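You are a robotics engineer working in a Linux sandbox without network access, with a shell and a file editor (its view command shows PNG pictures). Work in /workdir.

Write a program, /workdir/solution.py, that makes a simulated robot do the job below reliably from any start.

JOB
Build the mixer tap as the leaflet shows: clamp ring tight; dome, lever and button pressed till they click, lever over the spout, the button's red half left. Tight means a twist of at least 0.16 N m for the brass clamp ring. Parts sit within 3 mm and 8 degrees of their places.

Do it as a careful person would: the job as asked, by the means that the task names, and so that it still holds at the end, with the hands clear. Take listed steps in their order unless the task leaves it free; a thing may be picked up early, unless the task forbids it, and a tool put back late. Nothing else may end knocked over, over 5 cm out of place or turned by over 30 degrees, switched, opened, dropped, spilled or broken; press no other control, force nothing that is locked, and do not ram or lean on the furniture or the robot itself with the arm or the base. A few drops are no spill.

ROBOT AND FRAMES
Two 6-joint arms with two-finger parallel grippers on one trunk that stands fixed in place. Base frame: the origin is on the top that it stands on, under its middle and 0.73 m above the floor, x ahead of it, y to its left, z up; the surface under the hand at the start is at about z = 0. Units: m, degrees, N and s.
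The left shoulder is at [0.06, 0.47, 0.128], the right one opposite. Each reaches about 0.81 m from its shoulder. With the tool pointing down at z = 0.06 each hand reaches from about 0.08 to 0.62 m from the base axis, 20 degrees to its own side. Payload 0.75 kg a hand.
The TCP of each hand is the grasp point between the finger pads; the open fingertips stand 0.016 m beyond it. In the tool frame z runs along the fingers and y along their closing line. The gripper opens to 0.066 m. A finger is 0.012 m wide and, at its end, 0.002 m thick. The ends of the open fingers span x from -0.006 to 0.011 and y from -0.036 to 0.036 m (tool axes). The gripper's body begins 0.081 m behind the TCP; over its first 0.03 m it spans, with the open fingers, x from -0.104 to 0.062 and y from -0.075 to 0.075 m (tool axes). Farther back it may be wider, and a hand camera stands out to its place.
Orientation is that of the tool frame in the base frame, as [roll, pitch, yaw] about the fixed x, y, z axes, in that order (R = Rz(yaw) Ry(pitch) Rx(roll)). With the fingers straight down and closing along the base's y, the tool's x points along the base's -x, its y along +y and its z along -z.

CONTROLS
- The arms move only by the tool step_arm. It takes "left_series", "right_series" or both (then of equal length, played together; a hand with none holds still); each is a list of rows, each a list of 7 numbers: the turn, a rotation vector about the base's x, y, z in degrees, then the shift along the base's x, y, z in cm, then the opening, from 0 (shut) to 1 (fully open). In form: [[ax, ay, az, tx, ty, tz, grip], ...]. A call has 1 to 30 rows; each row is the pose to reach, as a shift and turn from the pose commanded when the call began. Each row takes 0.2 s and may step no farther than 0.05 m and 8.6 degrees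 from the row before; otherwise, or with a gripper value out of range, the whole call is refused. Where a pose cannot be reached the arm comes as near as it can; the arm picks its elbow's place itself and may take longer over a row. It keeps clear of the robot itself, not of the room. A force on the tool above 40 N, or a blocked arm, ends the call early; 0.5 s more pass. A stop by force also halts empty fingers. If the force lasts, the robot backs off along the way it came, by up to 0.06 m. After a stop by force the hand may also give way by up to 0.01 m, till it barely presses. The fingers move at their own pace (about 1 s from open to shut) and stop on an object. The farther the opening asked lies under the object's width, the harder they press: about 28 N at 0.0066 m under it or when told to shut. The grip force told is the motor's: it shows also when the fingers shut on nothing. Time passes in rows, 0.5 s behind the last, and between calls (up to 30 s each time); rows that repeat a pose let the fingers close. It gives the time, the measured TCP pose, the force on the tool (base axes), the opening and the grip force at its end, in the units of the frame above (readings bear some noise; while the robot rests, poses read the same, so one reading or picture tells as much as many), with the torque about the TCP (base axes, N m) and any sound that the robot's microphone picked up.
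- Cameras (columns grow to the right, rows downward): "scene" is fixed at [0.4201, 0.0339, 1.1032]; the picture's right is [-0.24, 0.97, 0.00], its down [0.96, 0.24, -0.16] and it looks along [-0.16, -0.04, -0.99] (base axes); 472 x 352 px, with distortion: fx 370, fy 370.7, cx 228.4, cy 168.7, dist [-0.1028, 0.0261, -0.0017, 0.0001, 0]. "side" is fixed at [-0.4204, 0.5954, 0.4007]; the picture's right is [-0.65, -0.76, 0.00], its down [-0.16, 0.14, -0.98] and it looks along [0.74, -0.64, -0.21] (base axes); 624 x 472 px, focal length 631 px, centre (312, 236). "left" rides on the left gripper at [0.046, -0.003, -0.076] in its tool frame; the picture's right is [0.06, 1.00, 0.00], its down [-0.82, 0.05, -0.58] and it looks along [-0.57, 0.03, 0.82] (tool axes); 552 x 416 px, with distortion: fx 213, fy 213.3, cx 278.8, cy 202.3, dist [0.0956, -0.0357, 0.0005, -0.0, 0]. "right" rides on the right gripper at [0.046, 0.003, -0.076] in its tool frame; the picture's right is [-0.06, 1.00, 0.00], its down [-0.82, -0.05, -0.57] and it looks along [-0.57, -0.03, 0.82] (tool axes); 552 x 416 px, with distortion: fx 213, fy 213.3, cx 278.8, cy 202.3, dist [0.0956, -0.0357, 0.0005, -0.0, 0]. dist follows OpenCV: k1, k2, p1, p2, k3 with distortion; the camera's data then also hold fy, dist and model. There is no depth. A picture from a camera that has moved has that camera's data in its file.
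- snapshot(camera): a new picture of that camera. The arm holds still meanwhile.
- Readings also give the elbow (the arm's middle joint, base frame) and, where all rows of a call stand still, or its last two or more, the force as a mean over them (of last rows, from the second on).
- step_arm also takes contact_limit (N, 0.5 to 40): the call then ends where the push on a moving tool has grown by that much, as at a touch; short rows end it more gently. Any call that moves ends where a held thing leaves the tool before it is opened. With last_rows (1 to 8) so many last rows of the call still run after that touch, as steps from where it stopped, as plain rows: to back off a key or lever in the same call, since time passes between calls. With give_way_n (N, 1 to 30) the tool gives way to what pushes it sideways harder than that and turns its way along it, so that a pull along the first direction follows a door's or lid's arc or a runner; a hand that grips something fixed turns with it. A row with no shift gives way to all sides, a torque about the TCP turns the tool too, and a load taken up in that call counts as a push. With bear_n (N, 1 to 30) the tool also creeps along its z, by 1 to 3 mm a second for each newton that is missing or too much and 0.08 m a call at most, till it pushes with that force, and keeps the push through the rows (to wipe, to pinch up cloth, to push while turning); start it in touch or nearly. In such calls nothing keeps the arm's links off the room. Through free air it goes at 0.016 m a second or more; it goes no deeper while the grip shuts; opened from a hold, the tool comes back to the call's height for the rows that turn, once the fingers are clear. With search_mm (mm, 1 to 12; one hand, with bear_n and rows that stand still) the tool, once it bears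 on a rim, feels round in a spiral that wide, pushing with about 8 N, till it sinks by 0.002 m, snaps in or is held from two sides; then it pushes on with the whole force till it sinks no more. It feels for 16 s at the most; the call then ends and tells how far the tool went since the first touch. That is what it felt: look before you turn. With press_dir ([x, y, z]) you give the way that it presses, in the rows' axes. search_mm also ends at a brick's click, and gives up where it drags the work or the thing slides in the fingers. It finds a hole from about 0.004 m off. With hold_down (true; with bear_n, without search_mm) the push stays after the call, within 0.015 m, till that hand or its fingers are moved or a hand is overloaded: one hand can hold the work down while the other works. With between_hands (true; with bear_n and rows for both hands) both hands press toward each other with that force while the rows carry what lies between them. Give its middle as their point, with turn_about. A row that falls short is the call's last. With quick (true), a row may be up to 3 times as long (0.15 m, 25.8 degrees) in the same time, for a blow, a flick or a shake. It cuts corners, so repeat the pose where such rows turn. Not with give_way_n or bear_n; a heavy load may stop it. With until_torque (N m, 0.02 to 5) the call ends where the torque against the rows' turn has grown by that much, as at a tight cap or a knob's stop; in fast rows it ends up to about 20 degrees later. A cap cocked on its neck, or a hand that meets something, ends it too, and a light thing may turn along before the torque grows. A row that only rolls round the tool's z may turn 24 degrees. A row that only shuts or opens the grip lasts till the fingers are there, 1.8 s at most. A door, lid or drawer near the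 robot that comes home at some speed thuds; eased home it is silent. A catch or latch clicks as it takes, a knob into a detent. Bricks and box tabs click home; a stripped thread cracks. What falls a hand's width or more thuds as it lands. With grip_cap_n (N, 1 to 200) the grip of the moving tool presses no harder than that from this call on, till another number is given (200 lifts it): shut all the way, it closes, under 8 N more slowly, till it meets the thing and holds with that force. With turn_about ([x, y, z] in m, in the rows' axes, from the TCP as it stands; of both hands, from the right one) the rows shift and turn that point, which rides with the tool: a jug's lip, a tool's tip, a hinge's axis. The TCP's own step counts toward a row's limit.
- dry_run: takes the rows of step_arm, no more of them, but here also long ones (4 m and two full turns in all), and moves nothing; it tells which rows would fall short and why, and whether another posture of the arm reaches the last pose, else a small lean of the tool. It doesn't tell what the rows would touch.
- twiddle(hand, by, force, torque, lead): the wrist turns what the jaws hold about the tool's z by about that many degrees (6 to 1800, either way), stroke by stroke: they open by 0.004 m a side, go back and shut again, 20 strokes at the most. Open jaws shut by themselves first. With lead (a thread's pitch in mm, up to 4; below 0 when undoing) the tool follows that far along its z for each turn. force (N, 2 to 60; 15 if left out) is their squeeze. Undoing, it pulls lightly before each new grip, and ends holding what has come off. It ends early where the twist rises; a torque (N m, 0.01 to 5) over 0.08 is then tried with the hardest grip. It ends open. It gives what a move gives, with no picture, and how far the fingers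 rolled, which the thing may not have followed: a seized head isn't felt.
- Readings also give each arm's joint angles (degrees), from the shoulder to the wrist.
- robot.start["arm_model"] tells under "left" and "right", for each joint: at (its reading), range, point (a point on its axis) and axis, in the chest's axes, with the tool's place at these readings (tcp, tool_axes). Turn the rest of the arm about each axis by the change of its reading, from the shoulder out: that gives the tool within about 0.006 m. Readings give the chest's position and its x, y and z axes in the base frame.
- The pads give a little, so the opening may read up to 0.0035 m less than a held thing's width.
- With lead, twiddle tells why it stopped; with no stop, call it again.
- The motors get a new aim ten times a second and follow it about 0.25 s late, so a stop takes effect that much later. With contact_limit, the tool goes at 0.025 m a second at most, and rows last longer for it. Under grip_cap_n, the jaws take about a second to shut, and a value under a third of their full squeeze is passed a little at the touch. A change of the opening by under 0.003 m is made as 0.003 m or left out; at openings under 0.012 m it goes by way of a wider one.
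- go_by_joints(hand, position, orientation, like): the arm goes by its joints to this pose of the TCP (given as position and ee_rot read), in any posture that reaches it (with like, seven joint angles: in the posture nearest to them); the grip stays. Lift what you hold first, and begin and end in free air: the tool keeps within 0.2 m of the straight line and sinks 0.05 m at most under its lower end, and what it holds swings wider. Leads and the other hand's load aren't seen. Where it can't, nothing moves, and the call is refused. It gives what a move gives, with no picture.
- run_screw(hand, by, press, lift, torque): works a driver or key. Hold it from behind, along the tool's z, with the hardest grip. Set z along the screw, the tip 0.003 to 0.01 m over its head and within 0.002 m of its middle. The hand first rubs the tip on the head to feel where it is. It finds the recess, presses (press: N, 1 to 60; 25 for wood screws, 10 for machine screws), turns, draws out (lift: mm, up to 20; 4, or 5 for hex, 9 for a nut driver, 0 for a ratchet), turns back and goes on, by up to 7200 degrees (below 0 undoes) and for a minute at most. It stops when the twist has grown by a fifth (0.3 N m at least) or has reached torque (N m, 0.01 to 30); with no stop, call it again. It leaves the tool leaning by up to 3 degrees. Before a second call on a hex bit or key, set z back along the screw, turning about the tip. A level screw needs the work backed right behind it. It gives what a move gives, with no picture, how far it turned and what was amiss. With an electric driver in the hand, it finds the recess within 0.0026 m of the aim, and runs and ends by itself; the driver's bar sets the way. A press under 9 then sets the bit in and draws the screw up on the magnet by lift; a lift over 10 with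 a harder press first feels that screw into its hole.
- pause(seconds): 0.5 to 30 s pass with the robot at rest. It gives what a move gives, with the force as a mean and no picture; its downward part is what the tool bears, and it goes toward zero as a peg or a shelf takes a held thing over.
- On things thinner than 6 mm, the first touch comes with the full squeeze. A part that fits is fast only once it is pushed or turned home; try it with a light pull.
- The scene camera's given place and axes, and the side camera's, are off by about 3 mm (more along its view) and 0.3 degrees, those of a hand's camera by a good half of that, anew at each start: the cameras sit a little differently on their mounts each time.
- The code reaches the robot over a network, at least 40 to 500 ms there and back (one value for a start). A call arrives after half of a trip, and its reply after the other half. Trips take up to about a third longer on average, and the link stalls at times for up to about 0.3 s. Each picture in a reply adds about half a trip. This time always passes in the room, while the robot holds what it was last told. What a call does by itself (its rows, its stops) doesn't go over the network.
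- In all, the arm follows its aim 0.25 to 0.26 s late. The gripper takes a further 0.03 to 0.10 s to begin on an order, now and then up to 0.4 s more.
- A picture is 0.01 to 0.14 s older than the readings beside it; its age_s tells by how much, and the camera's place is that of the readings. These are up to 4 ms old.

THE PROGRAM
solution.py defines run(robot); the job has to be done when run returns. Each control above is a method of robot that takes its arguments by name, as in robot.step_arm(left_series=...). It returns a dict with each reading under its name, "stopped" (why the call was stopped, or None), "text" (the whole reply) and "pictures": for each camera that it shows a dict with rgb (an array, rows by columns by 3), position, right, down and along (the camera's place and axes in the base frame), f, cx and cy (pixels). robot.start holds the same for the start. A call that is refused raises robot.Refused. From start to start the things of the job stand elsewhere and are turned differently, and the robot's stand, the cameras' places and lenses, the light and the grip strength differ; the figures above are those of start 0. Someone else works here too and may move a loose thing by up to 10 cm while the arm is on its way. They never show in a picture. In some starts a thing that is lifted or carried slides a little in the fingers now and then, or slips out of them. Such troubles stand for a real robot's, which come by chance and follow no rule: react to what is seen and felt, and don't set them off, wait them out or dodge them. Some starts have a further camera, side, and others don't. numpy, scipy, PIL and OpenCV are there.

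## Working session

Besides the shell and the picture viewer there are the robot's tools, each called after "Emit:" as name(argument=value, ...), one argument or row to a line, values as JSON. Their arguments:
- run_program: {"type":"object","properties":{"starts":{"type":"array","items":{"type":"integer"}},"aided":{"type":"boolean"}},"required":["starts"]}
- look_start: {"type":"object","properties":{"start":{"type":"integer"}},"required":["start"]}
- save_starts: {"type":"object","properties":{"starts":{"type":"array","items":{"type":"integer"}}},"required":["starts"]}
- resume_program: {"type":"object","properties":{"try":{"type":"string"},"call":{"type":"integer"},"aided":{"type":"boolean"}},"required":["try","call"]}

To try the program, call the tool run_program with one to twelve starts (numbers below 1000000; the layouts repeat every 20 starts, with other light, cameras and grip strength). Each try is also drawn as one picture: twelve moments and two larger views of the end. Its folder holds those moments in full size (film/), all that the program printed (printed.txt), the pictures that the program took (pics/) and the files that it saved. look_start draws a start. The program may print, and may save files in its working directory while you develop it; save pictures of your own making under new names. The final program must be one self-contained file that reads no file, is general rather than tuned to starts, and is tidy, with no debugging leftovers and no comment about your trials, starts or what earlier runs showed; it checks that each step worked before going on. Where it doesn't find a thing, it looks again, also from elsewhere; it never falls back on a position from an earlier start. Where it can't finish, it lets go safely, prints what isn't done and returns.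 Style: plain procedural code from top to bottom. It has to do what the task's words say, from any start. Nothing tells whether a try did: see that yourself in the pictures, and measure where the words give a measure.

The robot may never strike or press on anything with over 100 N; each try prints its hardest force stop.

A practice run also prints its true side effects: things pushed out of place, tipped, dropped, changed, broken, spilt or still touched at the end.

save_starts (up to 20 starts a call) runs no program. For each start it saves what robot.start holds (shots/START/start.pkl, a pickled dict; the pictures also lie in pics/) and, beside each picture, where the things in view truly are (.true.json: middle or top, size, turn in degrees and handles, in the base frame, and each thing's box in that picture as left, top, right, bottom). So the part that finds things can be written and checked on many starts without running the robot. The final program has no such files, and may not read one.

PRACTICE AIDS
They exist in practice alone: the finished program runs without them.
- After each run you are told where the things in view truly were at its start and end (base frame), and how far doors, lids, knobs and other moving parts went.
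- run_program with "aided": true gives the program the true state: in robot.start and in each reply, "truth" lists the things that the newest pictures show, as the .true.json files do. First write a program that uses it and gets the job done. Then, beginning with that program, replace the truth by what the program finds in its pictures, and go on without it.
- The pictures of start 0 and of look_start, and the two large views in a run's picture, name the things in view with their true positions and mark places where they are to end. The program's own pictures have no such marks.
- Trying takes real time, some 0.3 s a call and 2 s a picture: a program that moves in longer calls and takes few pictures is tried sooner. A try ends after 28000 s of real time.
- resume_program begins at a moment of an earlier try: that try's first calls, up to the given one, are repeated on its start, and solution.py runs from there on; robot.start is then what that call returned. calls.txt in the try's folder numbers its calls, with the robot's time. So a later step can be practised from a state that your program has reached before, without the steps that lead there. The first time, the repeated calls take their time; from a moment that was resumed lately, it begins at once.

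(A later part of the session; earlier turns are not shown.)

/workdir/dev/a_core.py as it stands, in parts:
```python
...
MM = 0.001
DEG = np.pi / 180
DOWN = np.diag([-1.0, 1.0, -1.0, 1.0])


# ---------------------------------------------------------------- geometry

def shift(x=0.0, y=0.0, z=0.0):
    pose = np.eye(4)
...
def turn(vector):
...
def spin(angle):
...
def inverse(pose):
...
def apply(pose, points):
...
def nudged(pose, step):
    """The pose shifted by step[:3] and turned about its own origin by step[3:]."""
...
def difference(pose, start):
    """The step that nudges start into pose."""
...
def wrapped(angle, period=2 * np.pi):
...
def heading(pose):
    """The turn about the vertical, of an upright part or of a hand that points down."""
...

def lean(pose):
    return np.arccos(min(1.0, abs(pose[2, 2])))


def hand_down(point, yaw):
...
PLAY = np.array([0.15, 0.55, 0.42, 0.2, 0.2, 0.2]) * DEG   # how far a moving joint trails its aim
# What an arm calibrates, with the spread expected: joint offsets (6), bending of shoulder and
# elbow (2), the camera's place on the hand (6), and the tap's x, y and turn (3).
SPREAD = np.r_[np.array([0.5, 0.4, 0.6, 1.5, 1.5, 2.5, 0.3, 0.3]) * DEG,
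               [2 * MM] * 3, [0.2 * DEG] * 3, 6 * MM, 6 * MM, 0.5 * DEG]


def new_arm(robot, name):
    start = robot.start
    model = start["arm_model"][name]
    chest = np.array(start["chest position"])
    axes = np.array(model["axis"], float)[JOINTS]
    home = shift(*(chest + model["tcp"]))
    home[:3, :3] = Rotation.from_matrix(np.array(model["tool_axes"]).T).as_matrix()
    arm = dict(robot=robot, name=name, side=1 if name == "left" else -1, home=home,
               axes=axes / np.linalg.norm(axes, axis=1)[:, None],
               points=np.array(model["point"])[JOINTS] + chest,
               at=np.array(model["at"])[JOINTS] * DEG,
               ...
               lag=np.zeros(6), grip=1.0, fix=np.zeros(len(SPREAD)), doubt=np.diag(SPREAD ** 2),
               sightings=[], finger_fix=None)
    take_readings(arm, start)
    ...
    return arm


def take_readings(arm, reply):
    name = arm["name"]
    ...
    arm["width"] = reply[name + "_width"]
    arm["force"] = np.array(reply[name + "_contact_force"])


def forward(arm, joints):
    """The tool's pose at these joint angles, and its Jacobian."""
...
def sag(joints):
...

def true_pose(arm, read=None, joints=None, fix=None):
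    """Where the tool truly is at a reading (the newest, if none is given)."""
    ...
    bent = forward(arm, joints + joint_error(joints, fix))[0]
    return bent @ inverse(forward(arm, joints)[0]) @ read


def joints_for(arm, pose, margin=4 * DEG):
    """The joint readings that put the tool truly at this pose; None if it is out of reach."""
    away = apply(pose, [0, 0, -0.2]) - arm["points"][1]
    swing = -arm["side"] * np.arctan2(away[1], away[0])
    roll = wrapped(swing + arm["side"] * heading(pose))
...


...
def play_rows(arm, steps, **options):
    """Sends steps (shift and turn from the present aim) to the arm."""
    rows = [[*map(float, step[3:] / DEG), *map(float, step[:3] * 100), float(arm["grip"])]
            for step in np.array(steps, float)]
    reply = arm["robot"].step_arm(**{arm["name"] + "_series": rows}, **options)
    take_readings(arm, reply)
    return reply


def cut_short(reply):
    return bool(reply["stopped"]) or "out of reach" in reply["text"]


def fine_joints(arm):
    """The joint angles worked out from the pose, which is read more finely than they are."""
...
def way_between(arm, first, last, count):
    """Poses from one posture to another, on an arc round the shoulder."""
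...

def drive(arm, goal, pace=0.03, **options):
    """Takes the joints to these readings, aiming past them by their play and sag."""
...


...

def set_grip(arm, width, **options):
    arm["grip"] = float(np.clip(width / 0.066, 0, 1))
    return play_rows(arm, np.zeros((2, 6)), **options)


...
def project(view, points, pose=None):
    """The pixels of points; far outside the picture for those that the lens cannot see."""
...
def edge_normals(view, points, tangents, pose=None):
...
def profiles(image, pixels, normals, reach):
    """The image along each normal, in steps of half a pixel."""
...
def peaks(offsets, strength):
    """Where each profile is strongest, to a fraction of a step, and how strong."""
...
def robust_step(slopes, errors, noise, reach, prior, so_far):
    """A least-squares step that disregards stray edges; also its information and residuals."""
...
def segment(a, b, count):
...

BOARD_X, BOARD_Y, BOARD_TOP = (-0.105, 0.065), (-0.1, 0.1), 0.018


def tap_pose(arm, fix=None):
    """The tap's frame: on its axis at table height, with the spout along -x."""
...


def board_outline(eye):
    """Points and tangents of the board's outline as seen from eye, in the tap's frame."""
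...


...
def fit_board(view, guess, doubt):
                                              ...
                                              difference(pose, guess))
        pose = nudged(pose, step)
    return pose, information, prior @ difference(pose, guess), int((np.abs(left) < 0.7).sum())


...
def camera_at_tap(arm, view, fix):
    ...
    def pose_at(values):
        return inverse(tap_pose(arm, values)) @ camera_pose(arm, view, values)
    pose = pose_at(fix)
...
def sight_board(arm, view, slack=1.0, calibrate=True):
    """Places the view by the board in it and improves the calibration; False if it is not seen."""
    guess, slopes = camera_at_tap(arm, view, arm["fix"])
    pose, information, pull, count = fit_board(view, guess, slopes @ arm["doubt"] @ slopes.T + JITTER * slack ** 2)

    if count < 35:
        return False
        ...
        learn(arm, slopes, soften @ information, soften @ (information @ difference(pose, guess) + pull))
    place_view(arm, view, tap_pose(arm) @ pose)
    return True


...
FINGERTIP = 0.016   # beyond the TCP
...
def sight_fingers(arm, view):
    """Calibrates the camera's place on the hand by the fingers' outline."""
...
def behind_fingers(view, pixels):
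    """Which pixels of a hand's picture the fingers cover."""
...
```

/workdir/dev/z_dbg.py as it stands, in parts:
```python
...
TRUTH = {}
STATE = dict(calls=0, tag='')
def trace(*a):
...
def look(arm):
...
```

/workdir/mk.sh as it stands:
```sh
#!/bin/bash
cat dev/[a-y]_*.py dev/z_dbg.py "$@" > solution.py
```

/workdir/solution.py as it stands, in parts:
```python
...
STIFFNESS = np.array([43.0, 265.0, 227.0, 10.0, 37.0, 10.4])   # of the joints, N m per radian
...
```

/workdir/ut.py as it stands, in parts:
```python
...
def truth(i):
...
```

View /workdir/v/m.png

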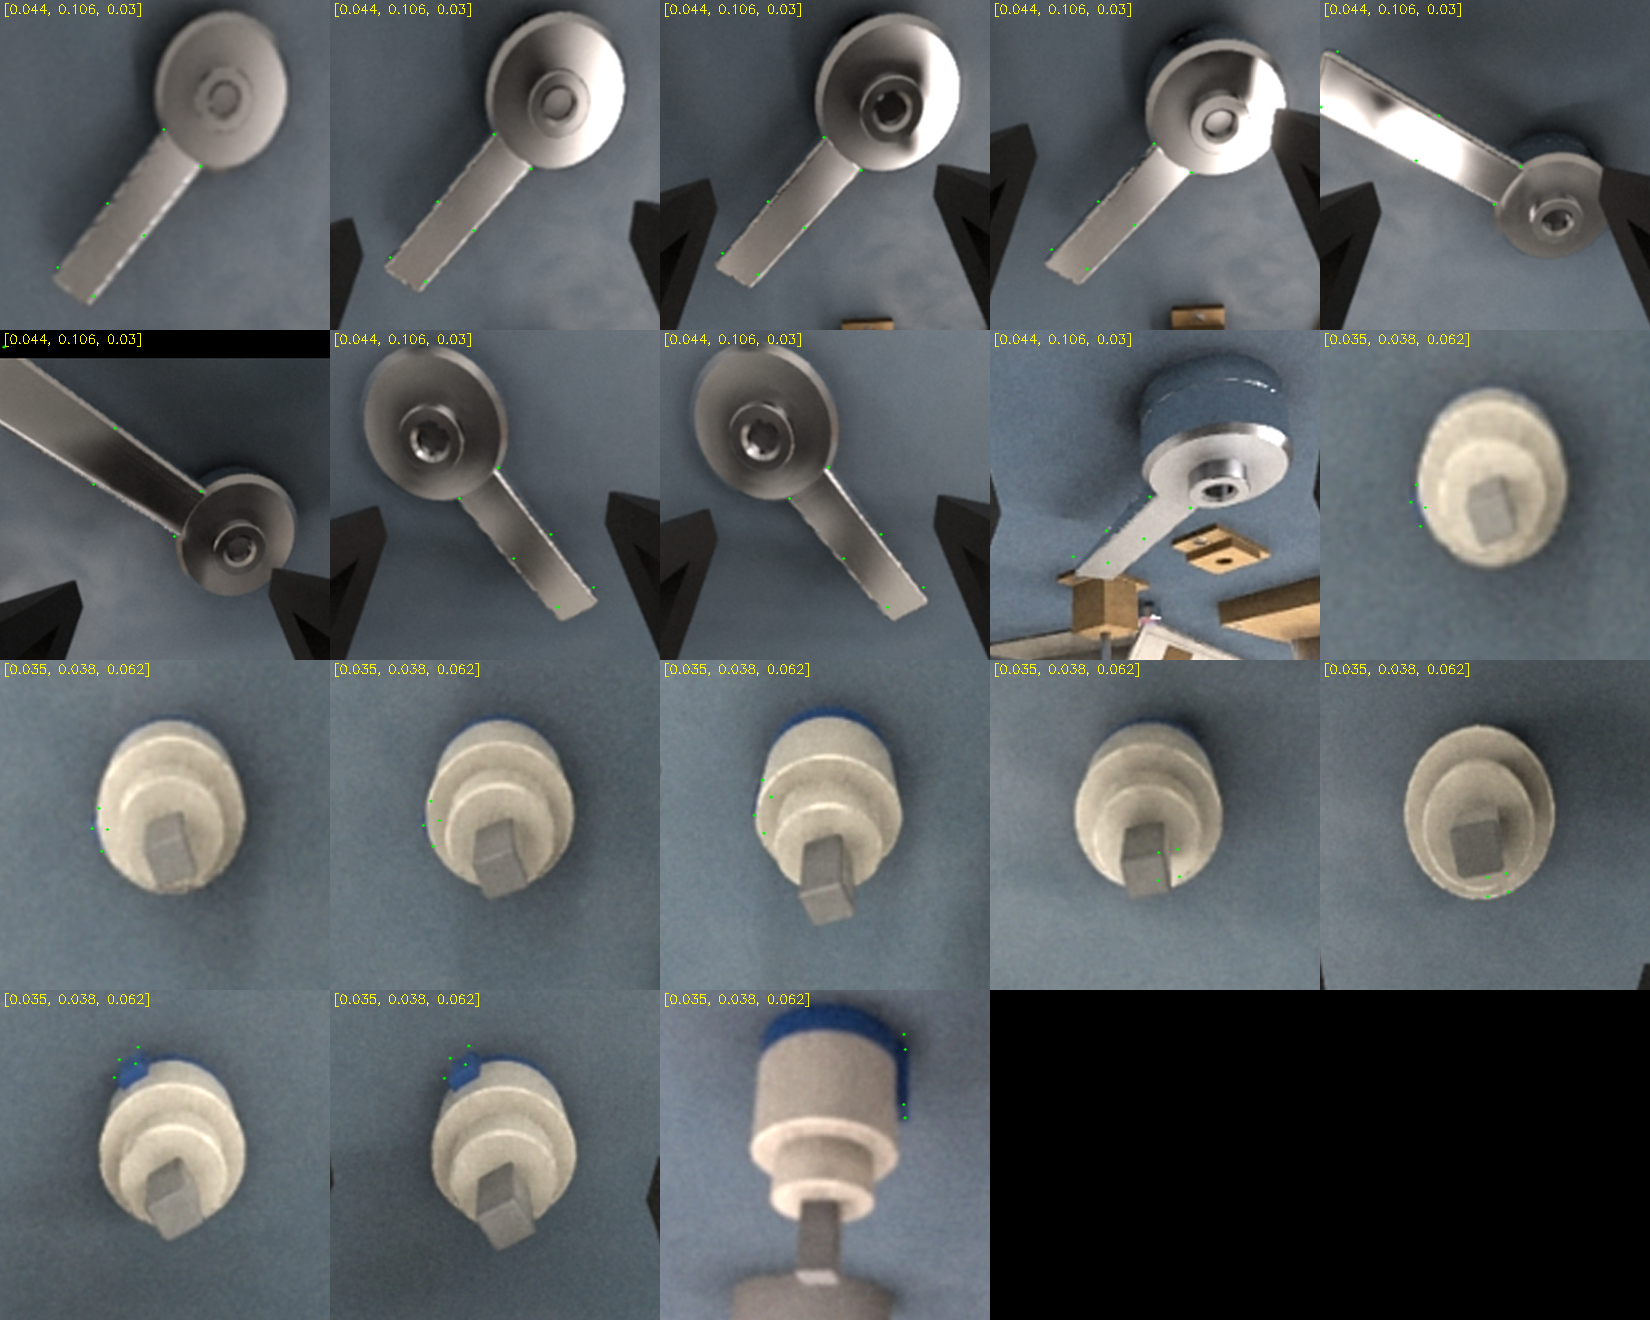

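```bash
cd /workdir && python3 - <<'EOF'
import re
s=open('dev/a_core.py').read()
def rep(a,b,c=1):
    global s
    assert s.count(a)>=1,a
    s=s.replace(a,b)
rep('''DOWN = np.diag([-1.0, 1.0, -1.0, 1.0])
''','''DOWN = np.diag([-1.0, 1.0, -1.0, 1.0])


class Setback(Exception):
    """A step went wrong in a way that calls for looking again and starting it afresh."""
''')
rep('''def lean(pose):
    return np.arccos(min(1.0, abs(pose[2, 2])))
''','''def tilt(pose):
    return np.arccos(np.clip(pose[2, 2], -1, 1))


def raised(pose, rise):
    return shift(0, 0, rise) @ pose


def at_height(pose, height):
    return raised(pose, height - pose[2, 3])


def apart(pose, other):
    return np.hypot(*(pose - other)[:2, 3])
''')
rep("# elbow (2), the camera's place on the hand (6), and the tap's x, y and turn (3).","# elbow (2), the camera's place on the hand (6), and the arm's x, y and turn about the tap (3).")
rep("6 * MM, 6 * MM, 0.5 * DEG]","6 * MM, 6 * MM, 1.0 * DEG]")
rep("def new_arm(robot, name):","def new_arm(robot, name, tap):")
rep("sightings=[], finger_fix=None)","tap=tap, heard=\"\", held=None, parked=False)")
rep('''    arm["force"] = np.array(reply[name + "_contact_force"])
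''','''    arm["push"] = reply[name + "_contact_force"][2]
    arm["twist"] = reply[name + "_torque"][2]
    arm["heard"] += str(reply.get("heard") or "")
''')
rep('''def true_pose(arm''','''def footing(arm, fix):
    """How the arm as a whole stands off its nominal place."""
    return nudged(arm["tap"], np.r_[fix[14:16], 0, 0, 0, fix[16]]) @ inverse(arm["tap"])


def true_pose(arm''')
rep("    return bent @ inverse(forward(arm, joints)[0]) @ read","    return footing(arm, fix) @ bent @ inverse(forward(arm, joints)[0]) @ read")
rep('''def joints_for(arm, pose, margin=4 * DEG):
    """The joint readings that put the tool truly at this pose; None if it is out of reach."""
    away = apply(pose, [0, 0, -0.2]) - arm["points"][1]
''','''def to_wrist(arm, pose):
    return apply(pose, [0, 0, -0.2]) - arm["points"][1]


def bearing(arm, point):
    """The direction of a point from the shoulder, which is the hand's yaw at no roll."""
    return np.arctan2(point[1] - arm["points"][1][1], point[0] - arm["points"][1][0])


def joints_for(arm, pose, margin=2 * DEG):
    """The joint readings that put the tool truly at this pose; None if it is out of reach."""
    pose = inverse(footing(arm, arm["fix"])) @ pose
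    away = to_wrist(arm, pose)
''')
rep('''    reply = arm["robot"].step_arm(**{arm["name"] + "_series": rows}, **options)
    take_readings(arm, reply)
    return reply


def cut_short(reply):
    return bool(reply["stopped"]) or "out of reach" in reply["text"]
''','''    reply = arm["robot"].step_arm(**{arm["name"] + "_series": rows}, **options)
    take_readings(arm, reply)
    stop = reply["stopped"] or ("out of reach" if "out of reach" in reply["text"] else None)
    if stop:
        arm["lag"] = np.zeros(6)
        if "until_torque" not in options:
            raise Setback(stop)
    return not stop
''')
rep('"""Sends steps (shift and turn from the present aim) to the arm."""','"""Sends steps (shift and turn from the present aim); False if the twist asked for ends them."""')
a=s.index("def drive(");b=s.index("def set_grip")
s=s[:a]+'''def drive(arm, goal, pace=0.03, load=0.0, **options):
    """Takes the joints to these readings, aiming past them by their play, their sag and what
    they yield to a downward push of load newtons."""
    before = fine_joints(arm)
    moving = (np.abs(goal - before) > 0.04 * DEG) | (load > 0)
    first = before + arm["lag"] - sag(before)
    beyond = PLAY * np.sign(goal - before) - load * forward(arm, goal)[1][2] / STIFFNESS
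    last = np.where(moving, goal + beyond - sag(goal), first)
    rough = way_between(arm, first, last, 8)
    legs = np.array([difference(b, a) for a, b in zip(rough, rough[1:])])
    count = 1 + int(8 * max(np.linalg.norm(legs[:, :3], axis=1).max() / pace,
                            np.linalg.norm(legs[:, 3:], axis=1).max() / (8 * DEG)))
    poses = way_between(arm, first, last, count)
    for begin in range(0, count, 30):
        if not play_rows(arm, [difference(pose, poses[begin]) for pose in poses[begin + 1:begin + 31]], **options):
            return False
    after = fine_joints(arm)
    arm["lag"] = last + sag(after) - after
    if load == 0 and arm["push"] < TOUCH:
        trailing = PLAY * np.sign(after - before)
        arm["lag"] = np.where(np.abs(after - before) > 2 * DEG,
                              np.clip(arm["lag"], trailing - 0.1 * DEG, trailing + 0.1 * DEG),
                              np.clip(arm["lag"], -PLAY - 0.1 * DEG, PLAY + 0.1 * DEG))
    return True


def move(arm, pose, pace=0.03, load=0.0):
    goal = joints_for(arm, pose)
    if goal is None:
        raise Setback("out of reach")
    drive(arm, goal, pace, load)


def ease_off(arm):
    """Aims the joints at where they are, so that the hand presses on nothing."""
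    aim = fine_joints(arm) - sag(arm["joints"])
    step = difference(forward(arm, aim)[0], forward(arm, aim + arm["lag"])[0])
    play_rows(arm, [step / 3, step * 2 / 3, step])
    arm["lag"] = np.zeros(6)


'''+s[b:]
rep("    return play_rows(arm, np.zeros((2, 6)), **options)","    play_rows(arm, np.zeros((2, 6)), **options)")
rep("# What an arm calibrates","STIFFNESS = np.array([43.0, 265.0, 227.0, 10.0, 37.0, 10.4])   # N m per radian\nTOUCH = 4.0   # a push above this, in N, is more than friction\n# What an arm calibrates")
a=s.index("def tap_pose");b=s.index("def board_outline");s=s[:a]+s[b:]
rep("BOARD_X, BOARD_Y,","# The tap's frame lies on its axis at table height, with the spout along -x.\nBOARD_X, BOARD_Y,")
rep("inverse(tap_pose(arm, values)) @","inverse(arm[\"tap\"]) @")
rep("tap_pose(arm) @ pose","arm[\"tap\"] @ pose")
rep("slack ** 2)\n\n","slack ** 2)\n")
rep("        pose = nudged(pose, step)\n\n    if (np","        pose = nudged(pose, step)\n    if (np")
open('dev/a_core.py','w').write(s)
EOF
cat > dev/b_model.py <<'EOF'


# ---------------------------------------------------------------- the parts' shapes

PLAIN, DARK, RED, BLUE, WHITE, BRASS, METAL = range(7)   # colours; PLAIN is table or wood
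ANY = 7                                                   # a mirror, which may show any colour


def slab_corners(slab):
    return np.array([[side * half, y, z] for y, half, foot, top in slab
                     for side, z in ((-1, foot), (1, foot), (1, top), (-1, top))], float)


def shape(profile, slabs=(), lines=()):
    """A part in its own frame (on its axis, at its foot), from sizes in mm.

    profile: the closed outline that is spun round the axis, as (radius, height, colour of the face
    that follows, whether the corner shows as an edge); slabs: square pieces along y, as a colour and
    two sections (y, half width, foot, top); lines: further straight edges."""
    solid = np.zeros((400, 140), np.uint8)
    cv2.fillPoly(solid, [np.rint(np.array(profile)[:, :2] * 4).astype(np.int32)], 1)
    edges, walls, faces, colours = [], [], [], []
    angles = np.linspace(0, 2 * np.pi, 25)
    rim = np.c_[np.cos(angles), np.sin(angles), 0 * angles]
    for (radius, height, colour, sharp), (next_radius, next_height, _, _) in zip(profile, profile[1:] + profile[:1]):
        if sharp:
            angles = np.linspace(0, 2 * np.pi, int(16 + 2.2 * radius), endpoint=False)
            cos, sin, zero = np.cos(angles), np.sin(angles), 0 * angles
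            edges.append(np.c_[radius * cos, radius * sin, height + zero, -sin, cos, zero])
        if radius == next_radius > 0 and next_height > height:
            walls.append((radius, height, next_height))
        one, other = rim * radius + [0, 0, height], rim * next_radius + [0, 0, next_height]
        for k in range(24 if radius or next_radius else 0):
            faces.append([one[k], one[k + 1], other[k + 1], other[k]])
            colours.append(colour)
    lines = list(lines)
    for colour, *sections in slabs:
        corners = slab_corners(sections)
        for k in range(4):
            after = (k + 1) % 4
            lines += [corners[[k, after]], corners[[k + 4, after + 4]], corners[[k, k + 4]]]
            faces.append(corners[[k, k + 4, after + 4, after]])
        faces += [corners[:4], corners[:3:-1]]
        colours += [colour] * 6
    edges += [segment(a, b, 3 + int(np.linalg.norm(np.subtract(a, b)) / 3)) for a, b in lines]
    faces = np.array(faces) * MM
    return dict(solid=cv2.erode(solid, np.ones((3, 3), np.uint8)).astype(bool),
                edges=np.vstack(edges) * np.r_[[MM] * 3, [1] * 3], walls=np.array(walls) * MM,
                slabs=[np.array(sections) * MM for _, *sections in slabs], faces=faces,
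                colours=np.array(colours), corners=np.unique(faces.reshape(-1, 3).round(5), axis=0))


SEAL = shape([(10.3, 0, DARK, 1), (17, 0, DARK, 1), (17, 8, DARK, 1), (10.3, 8, DARK, 1)])
CARTRIDGE = shape([(0, 0, BLUE, 0), (17.5, 0, BLUE, 1), (17.5, 8.4, WHITE, 1), (17.5, 31.2, WHITE, 1),
                   (12.1, 31.2, WHITE, 0), (12.1, 43.4, WHITE, 1), (0, 43.4, WHITE, 0)],
                  [(METAL, (-4.5, 4.5, 43.4, 62), (4.5, 4.5, 43.4, 62)), (BLUE, (17.3, 3, 0, 20), (20.5, 3, 0, 20))])
RING = shape([(21.3, 0, BRASS, 1), (24, 0, BRASS, 1), (24, 19.5, BRASS, 1), (12.5, 20, BRASS, 1),
              (12.5, 16, BRASS, 0), (21.3, 16, BRASS, 0)])
DOME = shape([(25, 0, METAL, 1), (27, 0, ANY, 1), (27, 22, METAL, 1), (25, 30, METAL, 0), (20.8, 35, METAL, 0),
              (14.7, 35, DARK, 1), (14.7, 33, DARK, 0), (25, 27, DARK, 0)])
LIMITER = shape([(6.9, 0, RED, 1), (11.8, 0, RED, 1), (11.8, 9, RED, 1), (6.9, 9, RED, 1)])
LEVER = shape([(0, 9, METAL, 0), (19, 9, METAL, 0), (19, 0, METAL, 0), (22, 0, ANY, 1), (22, 19, METAL, 1),
               (20.5, 22, METAL, 0), (8.6, 22, METAL, 0), (8.6, 30, METAL, 1), (4.4, 30, METAL, 1),
               (4.4, 24, METAL, 0), (0, 24, METAL, 0)], [(METAL, (-84, 7, 24, 28), (-20, 8.5, 15, 20))])
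BUTTON = shape([(0, 0, METAL, 0), (4, 0, ANY, 1), (4, 5, METAL, 0), (9, 5, ANY, 1), (9, 13, METAL, 1),
                (7.9, 14, BLUE, 1), (0, 14, BLUE, 0)], lines=[((0, -7, 14), (0, 0, 14)), ((0, 0, 14), (0, 7, 14))] * 2)
BUTTON["colours"][(BUTTON["colours"] == BLUE) & (BUTTON["faces"][..., 0].mean(1) < 0)] = RED
ROD = shape([(0, 0, METAL, 0), (3, 0, ANY, 1), (3, 74, ANY, 0), (7, 77, ANY, 0), (7, 89, METAL, 1), (0, 90, METAL, 0)])


def hidden_by(model, eye, points):
    """Which points the part hides from eye; all in the part's frame."""
    ways = eye - points
    ways /= np.linalg.norm(ways, axis=1)[:, None]
    probes = points[:, None] + np.geomspace(0.8 * MM, 0.09, 36)[:, None] * ways[:, None]
    x, y, z = np.moveaxis(probes, -1, 0)
    rows, columns = np.rint(z * 4000).astype(int), np.rint(np.hypot(x, y) * 4000).astype(int)
    inside = (rows > 0) & model["solid"][np.clip(rows, 0, 399), np.minimum(columns, 139)]
    for slab in model["slabs"]:
        half, foot, top = (np.interp(y, slab[:, 0], slab[:, k], left=0, right=0) for k in (1, 2, 3))
        inside |= (np.abs(x) < half - 0.1 * MM) & (z > foot + 0.1 * MM) & (z < top - 0.1 * MM)
    return inside.any(1)


def visible_edges(view, model, pose):
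    """Points and tangents, in the part's frame, of the edges that the view shows."""
    eye = apply(inverse(pose), view["pose"][:3, 3])
    edges = [model["edges"]]
    for radius, foot, top in model["walls"]:
        if np.hypot(*eye[:2]) > 1.2 * radius:
            for sign in (-1, 1):
                angle = np.arctan2(eye[1], eye[0]) + sign * np.arccos(radius / np.hypot(*eye[:2]))
                x, y = radius * np.cos(angle), radius * np.sin(angle)
                edges.append(segment((x, y, foot), (x, y, top), 2 + int((top - foot) / (3 * MM))))
    edges = np.vstack(edges)
    edges = edges[~hidden_by(model, eye, edges[:, :3])]
    points = apply(pose, edges[:, :3])
    beyond = apply(inverse(view["tool"]), points)[:, 2] > FINGERTIP
    edges = edges[~(beyond & behind_fingers(view, project(view, points)))]
    return edges[:, :3], edges[:, 3:]


def edge_strength(view, pixels, normals, reach):
    offsets, colour = profiles(view["rgb"], pixels, normals, reach + 2)
    slope = ndimage.gaussian_filter1d(colour, 1.5, 1, order=1)
    strength = np.linalg.norm(slope, axis=2) / np.sqrt((colour.mean(2) + 20) / 100)
    return offsets[4:-4], np.nan_to_num(strength[:, 4:-4])


def leeway(sideways, upward, tipping, turning):
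    """The spread of a pose, from millimetres and degrees."""
    return np.array([sideways * MM, sideways * MM, upward * MM, tipping * DEG, tipping * DEG, turning * DEG])


def fit_part(view, model, guess, spread, pivot=0.0):
    """The part's pose from its edges in a hand's view, and the share of the edges that agree.

    spread is that of the guess, whose turns are about the point at height pivot on the axis."""
    about = shift(0, 0, pivot)
    pose, prior, share = guess, np.diag(spread ** -2.0), 0.0
    for reach in (20, 8, 3, 2):
        points, tangents = visible_edges(view, model, pose)
        if len(points) < 12:
            return guess, 0.0
        pixels, normals = edge_normals(view, apply(pose, points), tangents @ pose[:3, :3].T)
        slopes = np.stack([((project(view, apply(nudged(pose @ about, step) @ inverse(about), points)) - pixels)
                            * normals).sum(1) / 1e-6 for step in 1e-6 * np.eye(6)], 1)
        offsets, strength = edge_strength(view, pixels, normals, reach)
        so_far = difference(pose @ about, guess @ about)
        if reach > 3:
            broad = ndimage.gaussian_filter1d(np.sqrt(np.minimum(strength, 16)), reach / 8, 1)
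            tries = np.random.default_rng(0).normal(size=(3000, 6)) * spread * reach / 18
            index = np.clip(np.rint((tries @ slopes.T - offsets[0]) * 2), 0, len(offsets) - 1).astype(int)
            merit = broad[np.arange(len(points)), index].mean(1) - 0.015 * (((tries + so_far) / spread) ** 2).sum(1)
            step = tries[merit.argmax()]
        else:
            errors, height = peaks(offsets, strength * np.exp(-0.25 * (offsets / reach) ** 2))
            seen = height > 1.5
            step, _, left = robust_step(slopes[seen], errors[seen], 1.2, reach, prior, so_far)
            share = (np.abs(left) < 0.8).sum() / max(12, (strength.max(1) > 0).sum())
        pose = nudged(pose @ about, step) @ inverse(about)
    return pose, share
EOF
cat > dev/c_motion.py <<'EOF'


# ---------------------------------------------------------------- fine motion

def slopes_at(arm, point):
    """The joint angles, and the Jacobian of a point that rides with the tool."""
    joints = fine_joints(arm)
    jacobian = forward(arm, joints)[1]
    jacobian[:3] += np.cross(jacobian[3:].T, point - true_pose(arm)[:3, 3]).T
    return joints, jacobian


def settle(arm, goal, held=np.eye(4), near=0.6 * MM, level=1.2 * MM, tries=8):
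    """Brings the tool, or what it holds, close to a goal that lies a few millimetres off.

    Only the shoulder and the wrist move, since the other joints stick and then jump too far."""
    for _ in range(tries):
        now = true_pose(arm) @ held
        error = difference(goal, now)
        off_level = error[2] > level or error[2] < -level and arm["push"] < TOUCH
        if not off_level and (arm["push"] > TOUCH or np.hypot(*error[:2]) < near and abs(error[5]) < 1.2 * DEG):
            return
        joints, jacobian = slopes_at(arm, now[:3, 3])
        used, rows = ([1, 3, 4, 5], [0, 1, 2, 5]) if off_level else ([3, 4, 5], [0, 1, 5])
        step = np.zeros(6)
        step[used] = np.linalg.solve(jacobian[np.ix_(rows, used)], error[rows])
        drive(arm, joints + np.clip(step, -0.2, 0.2) * (np.abs(step) > 0.07 * DEG), 0.008)


def dip(arm, depth):
    """Lowers the tool by the shoulder alone, till it has sunk that far or meets something."""
    height = true_pose(arm)[2, 3] - depth
    for _ in range(8):
        left = true_pose(arm)[2, 3] - height
        if left < 0.5 * MM or arm["push"] > TOUCH:
            return
        joints, jacobian = slopes_at(arm, true_pose(arm)[:3, 3])
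        drive(arm, joints - np.eye(6)[1] * np.clip(left, 1.5 * MM, 3 * MM) / jacobian[2, 1], 0.002)


def sink(arm, goal, force):
    """Lowers the tool straight to the goal, but only till it pushes with that force or a catch snaps."""
    load, heard = 0.0, len(arm["heard"])
    for _ in range(24):
        height = true_pose(arm)[2, 3]
        if height < goal[2, 3] + 1 * MM or arm["push"] > force or "snap" in arm["heard"][heard:]:
            break
        load += 2.5 if arm["push"] > TOUCH and arm["push"] > load - 8 else 0.0
        move(arm, at_height(goal, max(goal[2, 3], height - (3 if load else 5) * MM)), 0.002, load)
        if true_pose(arm)[2, 3] < height - 2.5 * MM:
            load = max(0.0, load - 2.5)
    ease_off(arm)
EOF
cat > dev/d_plan.py <<'EOF'


# ---------------------------------------------------------------- keeping clear

def block(frame, x, y, half_x, half_y, rounding, top):
    """An obstacle that stands on the table: a box with rounded corners."""
    return [*apply(frame, [x, y, 0])[:2], heading(frame), half_x, half_y, rounding, top]


def obstacles(room, without=None):
    base, tap = np.eye(4), room["tap"]
    blocks = [block(base, 0, 0, 9, 9, 0, 0), block(base, 0, 0, 0, 0, 0.052, 0.06), block(base, 0, 0, 0, 0, 0.045, 0.11),
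              block(base, -0.08, 0, 0.075, 0, 0.028, 1), block(tap, -0.02, 0, 0.085, 0.1, 0, BOARD_TOP),
              block(tap, -0.07, 0, 0.052, 0.016, 0, 0.085), block(tap, 0, 0, 0, 0, 0.0275, 0.1)]
    blocks += [block(base, *arm["points"][0][:2], 0, 0, 0.1, 0.2) for arm in room["arms"]]
    for name, pose in room["places"].items():
        if name != without:
            corners = apply(pose, PARTS[name]["model"]["corners"])
            blocks += outline_blocks(PARTS[name]["model"], pose, corners)
    return np.array(blocks + room["fixtures"])


def outline_blocks(model, pose, corners):
    if tilt(pose) > 15 * DEG:
        (x, y), (long, wide), angle = cv2.minAreaRect(corners[:, :2].astype(np.float32))
        return [[x, y, angle * DEG, long / 2, wide / 2, 0, corners[:, 2].max()]]
    blocks = [block(pose, 0, 0, 0, 0, radius, pose[2, 3] + top + 3 * MM) for radius, _, top in model["walls"]]
    return blocks + [block(pose, 0, slab[:, 0].mean(), slab[:, 1].max(), np.ptp(slab[:, 0]) / 2, 0,
                           pose[2, 3] + slab[:, 3].max()) for slab in model["slabs"]]


def gaps(blocks, balls):
    """How near some balls (x, y, z, radius) come to each obstacle."""
    x, y, yaw, half_x, half_y, rounding, top = blocks.T
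    east, north = balls[:, :1] - x, balls[:, 1:2] - y
    along = np.abs(east * np.cos(yaw) + north * np.sin(yaw)) - half_x
    across = np.abs(north * np.cos(yaw) - east * np.sin(yaw)) - half_y
    beside = np.hypot(np.maximum(along, 0), np.maximum(across, 0)) + np.minimum(np.maximum(along, across), 0)
    return (np.maximum(beside - rounding, balls[:, 2:3] - top) - balls[:, 3:]).min(0)


def hand_balls(width):
    """The hand as balls in the tool's frame."""
    balls = []
    for back in (0, 8, 16, 26, 38, 50, 65, 80):
        low, high, thick = (np.interp(back, [0, 50, 95], sizes) for sizes in ([-2, -24, -20], [9, 24, 20], [2, 23, 25]))
        balls += [[x, side * (width / MM / 2 + y), 16 - back, 0] for side in (-1, 1)
                  for x in (low, (low + high) / 2, high) for y in (0.1 * back, thick)]
    balls += [[x, y, -96, 15] for x in (-12, 12) for y in range(-60, 61, 20)] + [[48, 0, -84, 15]]
    balls += [[x, y, -108, 20] for x in (-84, -55) for y in (-10, 10)] + [[0, 0, z, 42] for z in (-140, -180, -220)]
    return np.array(balls) * MM


def carried(balls, pose):
    return np.c_[apply(pose, balls[:, :3]), balls[:, 3]]


def strain(arm, blocks, balls, pose, rise):
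    """How awkward it is to take this pose and rise from it; infinite where it can't be done."""
    stretch = max(np.linalg.norm(to_wrist(arm, raised(pose, up))) for up in (0, rise))
    if stretch > 0.595:
        return np.inf
    placed = carried(balls, pose)
    tips = balls[:, 2] > 0
    near_tips = gaps(blocks, placed[tips])
    near = min(gaps(blocks, placed[~tips]).min(), near_tips[blocks[:, 6] > placed[:, 2].min()].min(initial=1))
    if near_tips.min() < -0.5 * MM or near < 2 * MM:
        return np.inf
    joints = joints_for(arm, pose, 10 * DEG)
    if joints is None:
        return np.inf
    return (max(0, stretch - 0.56) / 0.025) ** 2 + (max(0, 0.02 - near) / 0.01) ** 2 \
        + (tilt(pose @ DOWN) / (28 * DEG)) ** 2 + 0.3 * (joints[5] / np.pi) ** 2


def plan(room, without, width, grips, source, goals, arms=None):
    """The easiest arm, grip and goal. Grips are tool poses in the part's frame; the source and
    each goal are a pose of the part and how far it has to rise there."""
    blocks, balls = obstacles(room, without), hand_balls(width)
    least, best = np.inf, None
    for arm in arms or room["arms"]:
        known = {}
        for grip in grips:
            first = strain(arm, blocks, balls, source[0] @ grip, source[1]) + 0.4 * arm["parked"]
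            for goal, rise in goals:
                if first < least:
                    key = tuple(np.rint((goal @ grip).ravel() * 999.7).astype(int))
                    if key not in known:
                        known[key] = strain(arm, blocks, balls, goal @ grip, rise)
                    if first + known[key] < least:
                        least, best = first + known[key], (arm, grip, goal)
    if best is None:
        raise Setback("no hand can get at it")
    trace("plan", best[0]["name"], least, "lean", tilt(best[1] @ DOWN) / DEG, "yaws", heading(source[0] @ best[1]) / DEG, heading(best[2] @ best[1]) / DEG)
    return best


def within_reach(arm, pose):
    """The pose, leaning outward as far as it takes to reach it in comfort."""
    towards = bearing(arm, pose[:3, 3])
    for _ in range(20):
        if np.linalg.norm(to_wrist(arm, pose)) < 0.578:
            break
        pose = nudged(pose, np.array([0, 0, 0, np.sin(towards), -np.cos(towards), 0]) * 2 * DEG)
    return pose


def drawn_in(arm, pose):
    """A pose high up between this one and the shoulder."""
    towards = bearing(arm, pose[:3, 3])
    out = pose.copy()
    out[:3, 3] = arm["points"][1] + [0.31 * np.cos(towards), 0.31 * np.sin(towards), 0.11]
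    return out


def travel(room, arm, pose, without=None):
    """Moves the hand to a pose by a way that is clear, once the other hand is out of it."""
    for other in room["arms"]:
        if other is not arm and not other["parked"]:
            park(room, other)
    go_round(room, arm, pose, without)
    arm["parked"] = False


def go_round(room, arm, pose, without=None):
    blocks, balls = obstacles(room, without), hand_balls(max(arm["width"], arm["grip"] * 0.066))
    if arm["held"]:
        corners = apply(arm["held"]["pose"], PARTS[arm["held"]["name"]]["model"]["corners"])
        balls = np.vstack([balls, np.c_[corners, np.zeros(len(corners))]])
    here = true_pose(arm)
    wanted = min(0.015, *(gaps(blocks, carried(balls, end)).min() - 2 * MM for end in (here, pose)))
    top = max(here[2, 3], pose[2, 3])
    leaving = [[], [at_height(here, top)], [at_height(here, top + 0.05)], [drawn_in(arm, here)],
               [raised(here, 0.05), drawn_in(arm, here)]]
    arriving = [[], [at_height(pose, top)], [at_height(pose, top + 0.05)], [drawn_in(arm, pose)],
                [drawn_in(arm, pose), raised(pose, 0.05)]]
    widest, best = min(wanted, 2 * MM) - 1e-6, None
    for i, k in sorted(np.ndindex(5, 5), key=sum):
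        route = [fine_joints(arm)] + [joints_for(arm, within_reach(arm, stop)) for stop in leaving[i] + arriving[k]]
        route.append(joints_for(arm, pose))
        if any(joints is None for joints in route):
            continue
        gap = min(gaps(blocks, carried(balls, true_pose(arm, read, a + (b - a) * count / 16))).min()
                  for a, b in zip(route, route[1:]) for count, read in enumerate(way_between(arm, a, b, 16)))
        if gap > widest:
            widest, best = gap, route
        if gap >= wanted:
            break
    if best is None:
        raise Setback("no clear way")
    for joints in best[1:]:
        drive(arm, joints)


def park(room, arm):
    arm["grip"] = 1.0
    point = arm["points"][1] + [0.27, -0.03 * arm["side"], 0.14]
    go_round(room, arm, hand_down(point, bearing(arm, point)))
    arm["parked"] = True
EOF
cat > dev/g_steps.py <<'EOF'


# ---------------------------------------------------------------- the job

def part(model, pad, width, squeeze, over, gate, release, seat, yaw=None, x=0.0, press=None):
    """How a part is handled, from millimetres and newtons.

    pad, width, squeeze: the height on it, the width and the force of the grip. Heights of its foot on the
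    tap: over what is there already, at the gate where it has to be lined up, where it is let go, and
    in its seat. yaw, x: its turn (None if it is round) and its place. press: the opening, the height
    on the part and the force with which the fingertips push it home."""
    return dict(model=model, pad=pad * MM, width=width * MM, squeeze=squeeze, over=over * MM, gate=gate * MM,
                release=release * MM, seat=seat * MM, yaw=yaw, x=x * MM, press=press)


PARTS = {
    "foot seal": part(SEAL, 7, 34, 6, 112, 112, 109.5, 100, press=(22, 8, 22)),
    "cartridge": part(CARTRIDGE, 50, 9, 60, 116, 112, 90, 90, yaw=-90 * DEG, press=(2, 62, 30)),
    "clamp ring": part(RING, 9, 48, 60, 152, 119, 111, 106),
    "dome": part(DOME, 11, 54, 60, 152, 127, 101, 100, press=(33, 35, 33)),
    "limiter ring": part(LIMITER, 6.5, 23.5, 20, 152, 152, 139, 134),
    "lever": part(LEVER, 9, 44, 60, 152, 146, 136, 135, yaw=-90 * DEG, press=(9, 30, 33)),
    "button": part(BUTTON, 10, 18, 30, 165, 165, 161.5, 160, yaw=-90 * DEG, press=(4, 14, 33)),
    "waste rod": part(ROD, 83, 14, 60, 62, 60, 42, 18, x=50),
}
PAD = np.array([0.003, 0, 0.012])   # where the fingers touch, in the tool's frame
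ALL_ROUND = np.arange(0, 360, 15) * DEG
LEANS = np.array([0, 10, -10, 18, -18, 25, -25, 31, 37]) * DEG


def grips_at(height, yaws, leans):
    return [hand_down([0, 0, height], yaw) @ turn([0, -lean, 0]) @ shift(*-PAD) for lean in leans for yaw in yaws]


def seat_of(room, name, height="seat"):
    spec = PARTS[name]
    return room["tap"] @ shift(spec["x"], 0, spec[height]) @ spin(spec["yaw"] or 0.0)


def calibrate(room, arm):
    """Has the arm look at its fingers, and at the tap's board from several sides."""
    sight_fingers(arm, look(arm))
    seen = 0
    for x, y, z, yaw in ((-0.02, 0.05, 0.24, 90), (-0.04, 0.04, 0.17, 45), (0, 0.03, 0.17, 135),
                         (0, 0, 0.2, 180), (-0.02, 0.1, 0.16, 90), (0, 0, 0.17, 20)):
        pose = room["tap"] @ hand_down([x, y * arm["side"], z], -yaw * arm["side"] * DEG)
        travel(room, arm, within_reach(arm, pose))
        seen += sight_board(arm, look(arm))
    if seen < 3:
        raise Setback("the tap's board is not seen")


def look_at_tap(arm):
    """A view near the tap, and what has to be added to the hand's pose to match it."""
    view = look(arm)
    sight_board(arm, view)
    return view, view["tool"] @ inverse(true_pose(arm))


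def check_held(arm):
    if arm["width"] < PARTS[arm["held"]["name"]]["width"] * 0.75 - 1 * MM:
        raise Setback("it is not in the fingers")


def take(room, arm, name, grip, rise):
    """Picks the part up from where it was seen last."""
    spec = PARTS[name]
    model, pose = spec["model"], room["places"][name]
    clear = apply(pose, model["corners"])[:, 2].max() - apply(pose @ grip, [0, 0, FINGERTIP])[2]
    arm["grip"] = min(1.0, (spec["width"] + 0.02) / 0.066)
    travel(room, arm, raised(pose @ grip, clear + 0.035))
    for above in (clear + 0.008, min(clear, 0.008)):
        seen = sight_part(room, look(arm), name, pose)
        if seen is None or apart(seen, pose) > 0.012:
            raise Setback("it has moved")
        pose = room["places"][name] = seen
        move(arm, raised(pose @ grip, above + 0.003), 0.012)
        settle(arm, raised(pose @ grip, above), near=1.2 * MM, level=5 * MM)
    settle(arm, pose @ grip, level=1 * MM)
    held = inverse(true_pose(arm)) @ pose
    held[1, 3] -= apply(held, [0, 0, spec["pad"]])[1]
    set_grip(arm, 0, grip_cap_n=spec["squeeze"])
    arm["held"] = dict(name=name, pose=held)
    del room["places"][name]
    check_held(arm)
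    move(arm, raised(true_pose(arm), rise), 0.015)


def sight_held(arm, view):
    """Finds how the part lies in the fingers now."""
    check_held(arm)
    spec = PARTS[arm["held"]["name"]]
    pose, share = fit_part(view, spec["model"], view["tool"] @ arm["held"]["pose"],
                           leeway(0.7, 1.5, 1.2, 0.1 if spec["yaw"] is None else 3), spec["pad"])
    trace("held", share, difference(pose, view["tool"] @ arm["held"]["pose"]) / leeway(1, 1, 1, 1), vs(arm["held"]["name"], pose))
    if share > 0.35:
        arm["held"]["pose"] = inverse(view["tool"]) @ pose


def line_up(room, arm, goal, near):
    """Brings the held part to the goal, by the look of both. Gives the goal as the arm reckons it."""
    view, offset = look_at_tap(arm)
    sight_held(arm, view)
    goal = inverse(offset) @ goal
    settle(arm, goal, arm["held"]["pose"], near, 2 * MM)
    return goal


def foot_height(arm):
    return (true_pose(arm) @ arm["held"]["pose"])[2, 3]


def put_on(room, arm, name, goal):
    """Takes the held part to the tap and lowers it into its place."""
    spec = PARTS[name]
    travel(room, arm, at_height(goal, spec["over"] + 0.02) @ inverse(arm["held"]["pose"]))
    sight_held(arm, look_at_tap(arm)[0])
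    if spec["over"] > spec["gate"] + 0.01:
        settle(arm, at_height(goal, spec["over"] + 0.015), arm["held"]["pose"], 1.5 * MM, 8 * MM)
    move(arm, at_height(goal, spec["gate"] + 0.012) @ inverse(arm["held"]["pose"]), 0.008)
    settle(arm, at_height(goal, spec["gate"] + 0.006), arm["held"]["pose"], 1.5 * MM, 3 * MM)
    inside = max(spec["release"], spec["gate"] - 0.005)
    for x, y in ((0, 0), (0, 0), (1, 0), (-1, 0), (0, 1), (0, -1), (2, 1), (-2, -1), (-1, 2), (1, -2)):
        aim = line_up(room, arm, shift(x * MM, y * MM) @ at_height(goal, spec["gate"] + 0.003), 0.5 * MM)
        dip(arm, foot_height(arm) - inside)
        sight_held(arm, look(arm))
        trace("dip", foot_height(arm), arm["push"])
        if foot_height(arm) < inside + 1.5 * MM:
            break
        settle(arm, raised(aim, 0.002), arm["held"]["pose"], 2 * MM, 2 * MM)
    else:
        raise Setback("it does not go in")
    if inside > spec["release"]:
        firm = name == "cartridge"
        sink(arm, at_height(aim, spec["release"] - 0.003 * firm) @ inverse(arm["held"]["pose"]), 26 if firm else TOUCH)
        trace("sunk", foot_height(arm))
    else:
        ease_off(arm)


def let_go(room, arm):
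    """Opens the fingers and lifts them clear of the part."""
    name = arm["held"]["name"]
    pose = room["places"][name] = true_pose(arm) @ arm["held"]["pose"]
    arm["held"] = None
    set_grip(arm, PARTS[name]["width"] + 0.011)
    top = apply(pose, PARTS[name]["model"]["corners"])[:, 2].max()
    move(arm, at_height(true_pose(arm), top + 0.032), 0.012)


def press_home(room, name):
    """Pushes the part down with the fingertips, till it snaps or takes the whole force."""
    spec, pose = PARTS[name], room["places"][name]
    width, height, force = spec["press"][0] * MM, spec["press"][1] * MM, spec["press"][2]
    upright = shift(*pose[:3, 3])
    arm, grip, _ = plan(room, name, width, grips_at(height + 0.004, ALL_ROUND, LEANS),
                        (raised(upright, 0.02), 0), [(raised(upright, 0.02), 0)])
    touch = upright @ grip
    arm["grip"] = width / 0.066
    travel(room, arm, at_height(touch, max(touch[2, 3], spec["over"] + 0.01) + 0.02))
    play_rows(arm, np.zeros((1, 6)), grip_cap_n=200)
    move(arm, raised(touch, 0.012), 0.01)
    touch = inverse(look_at_tap(arm)[1]) @ touch
    settle(arm, raised(touch, 0.003), level=2 * MM)
    dip(arm, 0.008)
    sink(arm, raised(touch, spec["seat"] - pose[2, 3] - 0.005), force)
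    trace("pressed", true_pose(arm)[2, 3] - touch[2, 3] + pose[2, 3], arm["heard"])
    move(arm, raised(touch, 0.022), 0.012)
    return arm


def sight_seated(room, arm, name):
    """Looks at the part on the tap; gives how far it is from its seat."""
    spec, seat = PARTS[name], seat_of(room, name)
    pose, share = fit_part(look_at_tap(arm)[0], spec["model"], seat, leeway(0.7, 3, 1, 0.1 if spec["yaw"] is None else 4))
    trace("seated", share, difference(pose, seat) / leeway(1, 1, 1, 1), vs(name, pose))
    room["places"][name] = pose
    return difference(pose, seat)


def screw_down(room):
    """Turns the clamp ring clockwise, stroke by stroke, till it is tight."""
    axis = room["tap"][:3, 3]
    arm = min(room["arms"], key=lambda one: np.linalg.norm(one["points"][1] - axis))
    start = hand_down(axis + [0, 0, 0.131], bearing(arm, axis) + 120 * DEG) @ shift(-1 * MM)
    arm["grip"] = 1.0
    travel(room, arm, within_reach(arm, raised(start, 0.045)), "cartridge")
    clockwise = -np.sign(forward(arm, arm["joints"])[1][5, 5]) * np.eye(6)[5]
    turned = 0.0
    for _ in range(9):
        move(arm, raised(start, 0.002), 0.012)
        settle(arm, start, near=1 * MM, level=2 * MM)
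        set_grip(arm, 0, grip_cap_n=200)
        before = fine_joints(arm)
        free = drive(arm, before + clockwise * 228 * DEG, until_torque=0.2)
        turned += (fine_joints(arm) - before) @ clockwise
        twists = []
        if not free:
            for _ in range(8):
                play_rows(arm, [[0, 0, 0, 0, 0, -k * DEG] for k in (1, 2)])
                twists.append(arm["twist"])
                if arm["twist"] > 0.36:
                    break
        trace("stroke", turned / DEG, twists, true_pose(arm)[:3, 3] / MM - axis / MM)
        set_grip(arm, 0.066)
        look(arm); trace(vs("clamp ring", seat_of(room, "clamp ring")))
        if twists and max(twists) > 0.26:
            break
    move(arm, within_reach(arm, raised(true_pose(arm), 0.045)), 0.012)
    return arm


def fit(room, name):
    spec = PARTS[name]
    pose = locate(room, name)
    seat = seat_of(room, name, "release")
    if spec["yaw"] is None:
        pose = room["places"][name] = pose @ spin(-heading(pose))
    goals = [(seat @ spin(yaw), spec["over"] + 0.02 - spec["release"]) for yaw in (ALL_ROUND if spec["yaw"] is None else [0])]
    grips = grips_at(spec["pad"], ALL_ROUND[::6] if name == "cartridge" else ALL_ROUND, LEANS)
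    arm, grip, goal = plan(room, name, min(0.066, spec["width"] + 0.02), grips, (pose, 0.05), goals)
    for one in room["arms"]:
        one["heard"] = ""
    take(room, arm, name, grip, 0.045)
    if name == "button":
        goal[:2, 3] = apply(room["places"]["lever"], [0, 0, 0.03])[:2]
    put_on(room, arm, name, goal)
    let_go(room, arm)
    if name == "clamp ring":
        arm = screw_down(room)
    elif spec["press"] and name != "cartridge" and "snap" not in arm["heard"]:
        arm = press_home(room, name)
    sight_seated(room, arm, name)
EOF
cat >> dev/z_dbg.py <<'EOF'
N = {'foot seal': 'rubber foot seal', 'cartridge': 'tap cartridge', 'clamp ring': 'brass clamp ring', 'dome': 'chrome dome', 'limiter ring': 'red limiter ring', 'lever': 'tap lever', 'button': 'hot and cold button', 'waste rod': 'pop-up waste rod'}
def tpose(n, t=None):
    t = t or TRUTH[N[n]]
    return shift(*t['centre'][:2], (t['foot_top_z'][0] + t['foot_top_z'][1] - PARTS[n]['model']['corners'][:, 2].max()) / 2) @ spin(t['yaw'] * DEG) @ shift(0, .031 * (n == 'lever') - .0015 * (n == 'cartridge'), 0)
def vs(n, pose):
    t = [t for t in STATE.get('truth') or [] if t['name'] == N[n]]
    if not t or 'W' not in STATE: return ''
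    T = STATE['W'] @ tpose(n, t[0]); h = shift(0, 0, PARTS[n]['model']['corners'][:, 2].max() / 2)
    return 'ERR %s yaw %.0f | true %s tilt %d' % ((pose @ h - T @ h)[:3, 3] / MM, 0 if PARTS[n]['yaw'] is None else wrapped(heading(pose) - heading(T)) / DEG, (tpose(n, t[0])[:3, 3] - STATE['tap']) / MM, t[0]['tilt'])
EOF
mkdir -p old; mv dev/e[0-9].py dev/elib.py dev/lib0.py old/
cat > dev/m1.py <<'EOF'
def locate(room,name):
    for a in room['arms']:
        if not a['parked']: park(room,a)
    room['robot'].snapshot(camera='scene')
    t=TRUTH[N[name]];trace('locate',name,t['centre'],t['yaw'],t['tilt'])
    if t['tilt']>12: raise RuntimeError('fallen')
    room['places'][name]=STATE['W']@tpose(name);return room['places'][name]
def sight_part(room,view,name,pose):
    T=STATE['W']@tpose(name);s=PARTS[name]
    if s['yaw'] is None: T=T@spin(heading(pose)-heading(T))
    p,share=fit_part(view,s['model'],T,leeway(2,.3,.1 if name!='waste rod' else 1,.1 if s['yaw'] is None else 4))
    trace('sight',share,vs(name,p));return p
def main(robot):
    rod=TRUTH['pop-up waste rod']['centre'];tap=shift(round((rod[0]-.115)/.05)*.05+.035,round((rod[1]+.2)/.05)*.05,0)
    STATE['tap']=tap[:3,3];STATE['W']=np.eye(4)
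    room=dict(robot=robot,tap=tap,arms=[new_arm(robot,n,tap) for n in('left','right')],places={},fixtures=[block(tap,.08,-.2,.016,.025,0,.034)])
    for a in room['arms']: park(room,a)
    robot.snapshot(camera='scene')
    for n in PARTS:
        if N[n] in TRUTH: room['places'][n]=tpose(n)
    t=TRUTH.get('mixer tap leaflet')
    if t:
        F=shift(*t['centre'][:2])@spin((t['yaw']+90)*DEG)
        room['fixtures']+=[block(F,.0+k*.02,0,.1,.21,0,min(.27,(k+1)*.0286)) for k in range(10)]
    STATE['tag']='cal'
    for a in room['arms'][::-1]: calibrate(room,a)
    for name in PARTS:
        STATE['tag']=name
        for k in range(3):
            try: fit(room,name);break
            except Setback as e:
                trace('SETBACK',name,e);print('SETBACK',name,e)
                for a in room['arms']:
                    if not a['parked']:
                        a['held']=None;set_grip(a,.066);look(a);move(a,within_reach(a,raised(true_pose(a),.04)));look(a)
            except RuntimeError as e:
                print(e,name);return
EOF
./mk.sh dev/m1.py; python3 -c "
from ut import *
print({k:v['size'] for k,v in truth(0).items()})"
```

```text
{'rubber foot seal': [0.033, 0.033, 0.008], 'tap cartridge': [0.035, 0.038, 0.062], 'red limiter ring': [0.023, 0.023, 0.009], 'pop-up waste rod': [0.014, 0.014, 0.09], 'brass clamp ring': [0.047, 0.047, 0.02], 'chrome dome': [0.054, 0.054, 0.035], 'tap lever': [0.044, 0.106, 0.03], 'hot and cold button': [0.018, 0.018, 0.014], 'mixer tap leaflet': [0.42, 0.193, 0.265]}
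```

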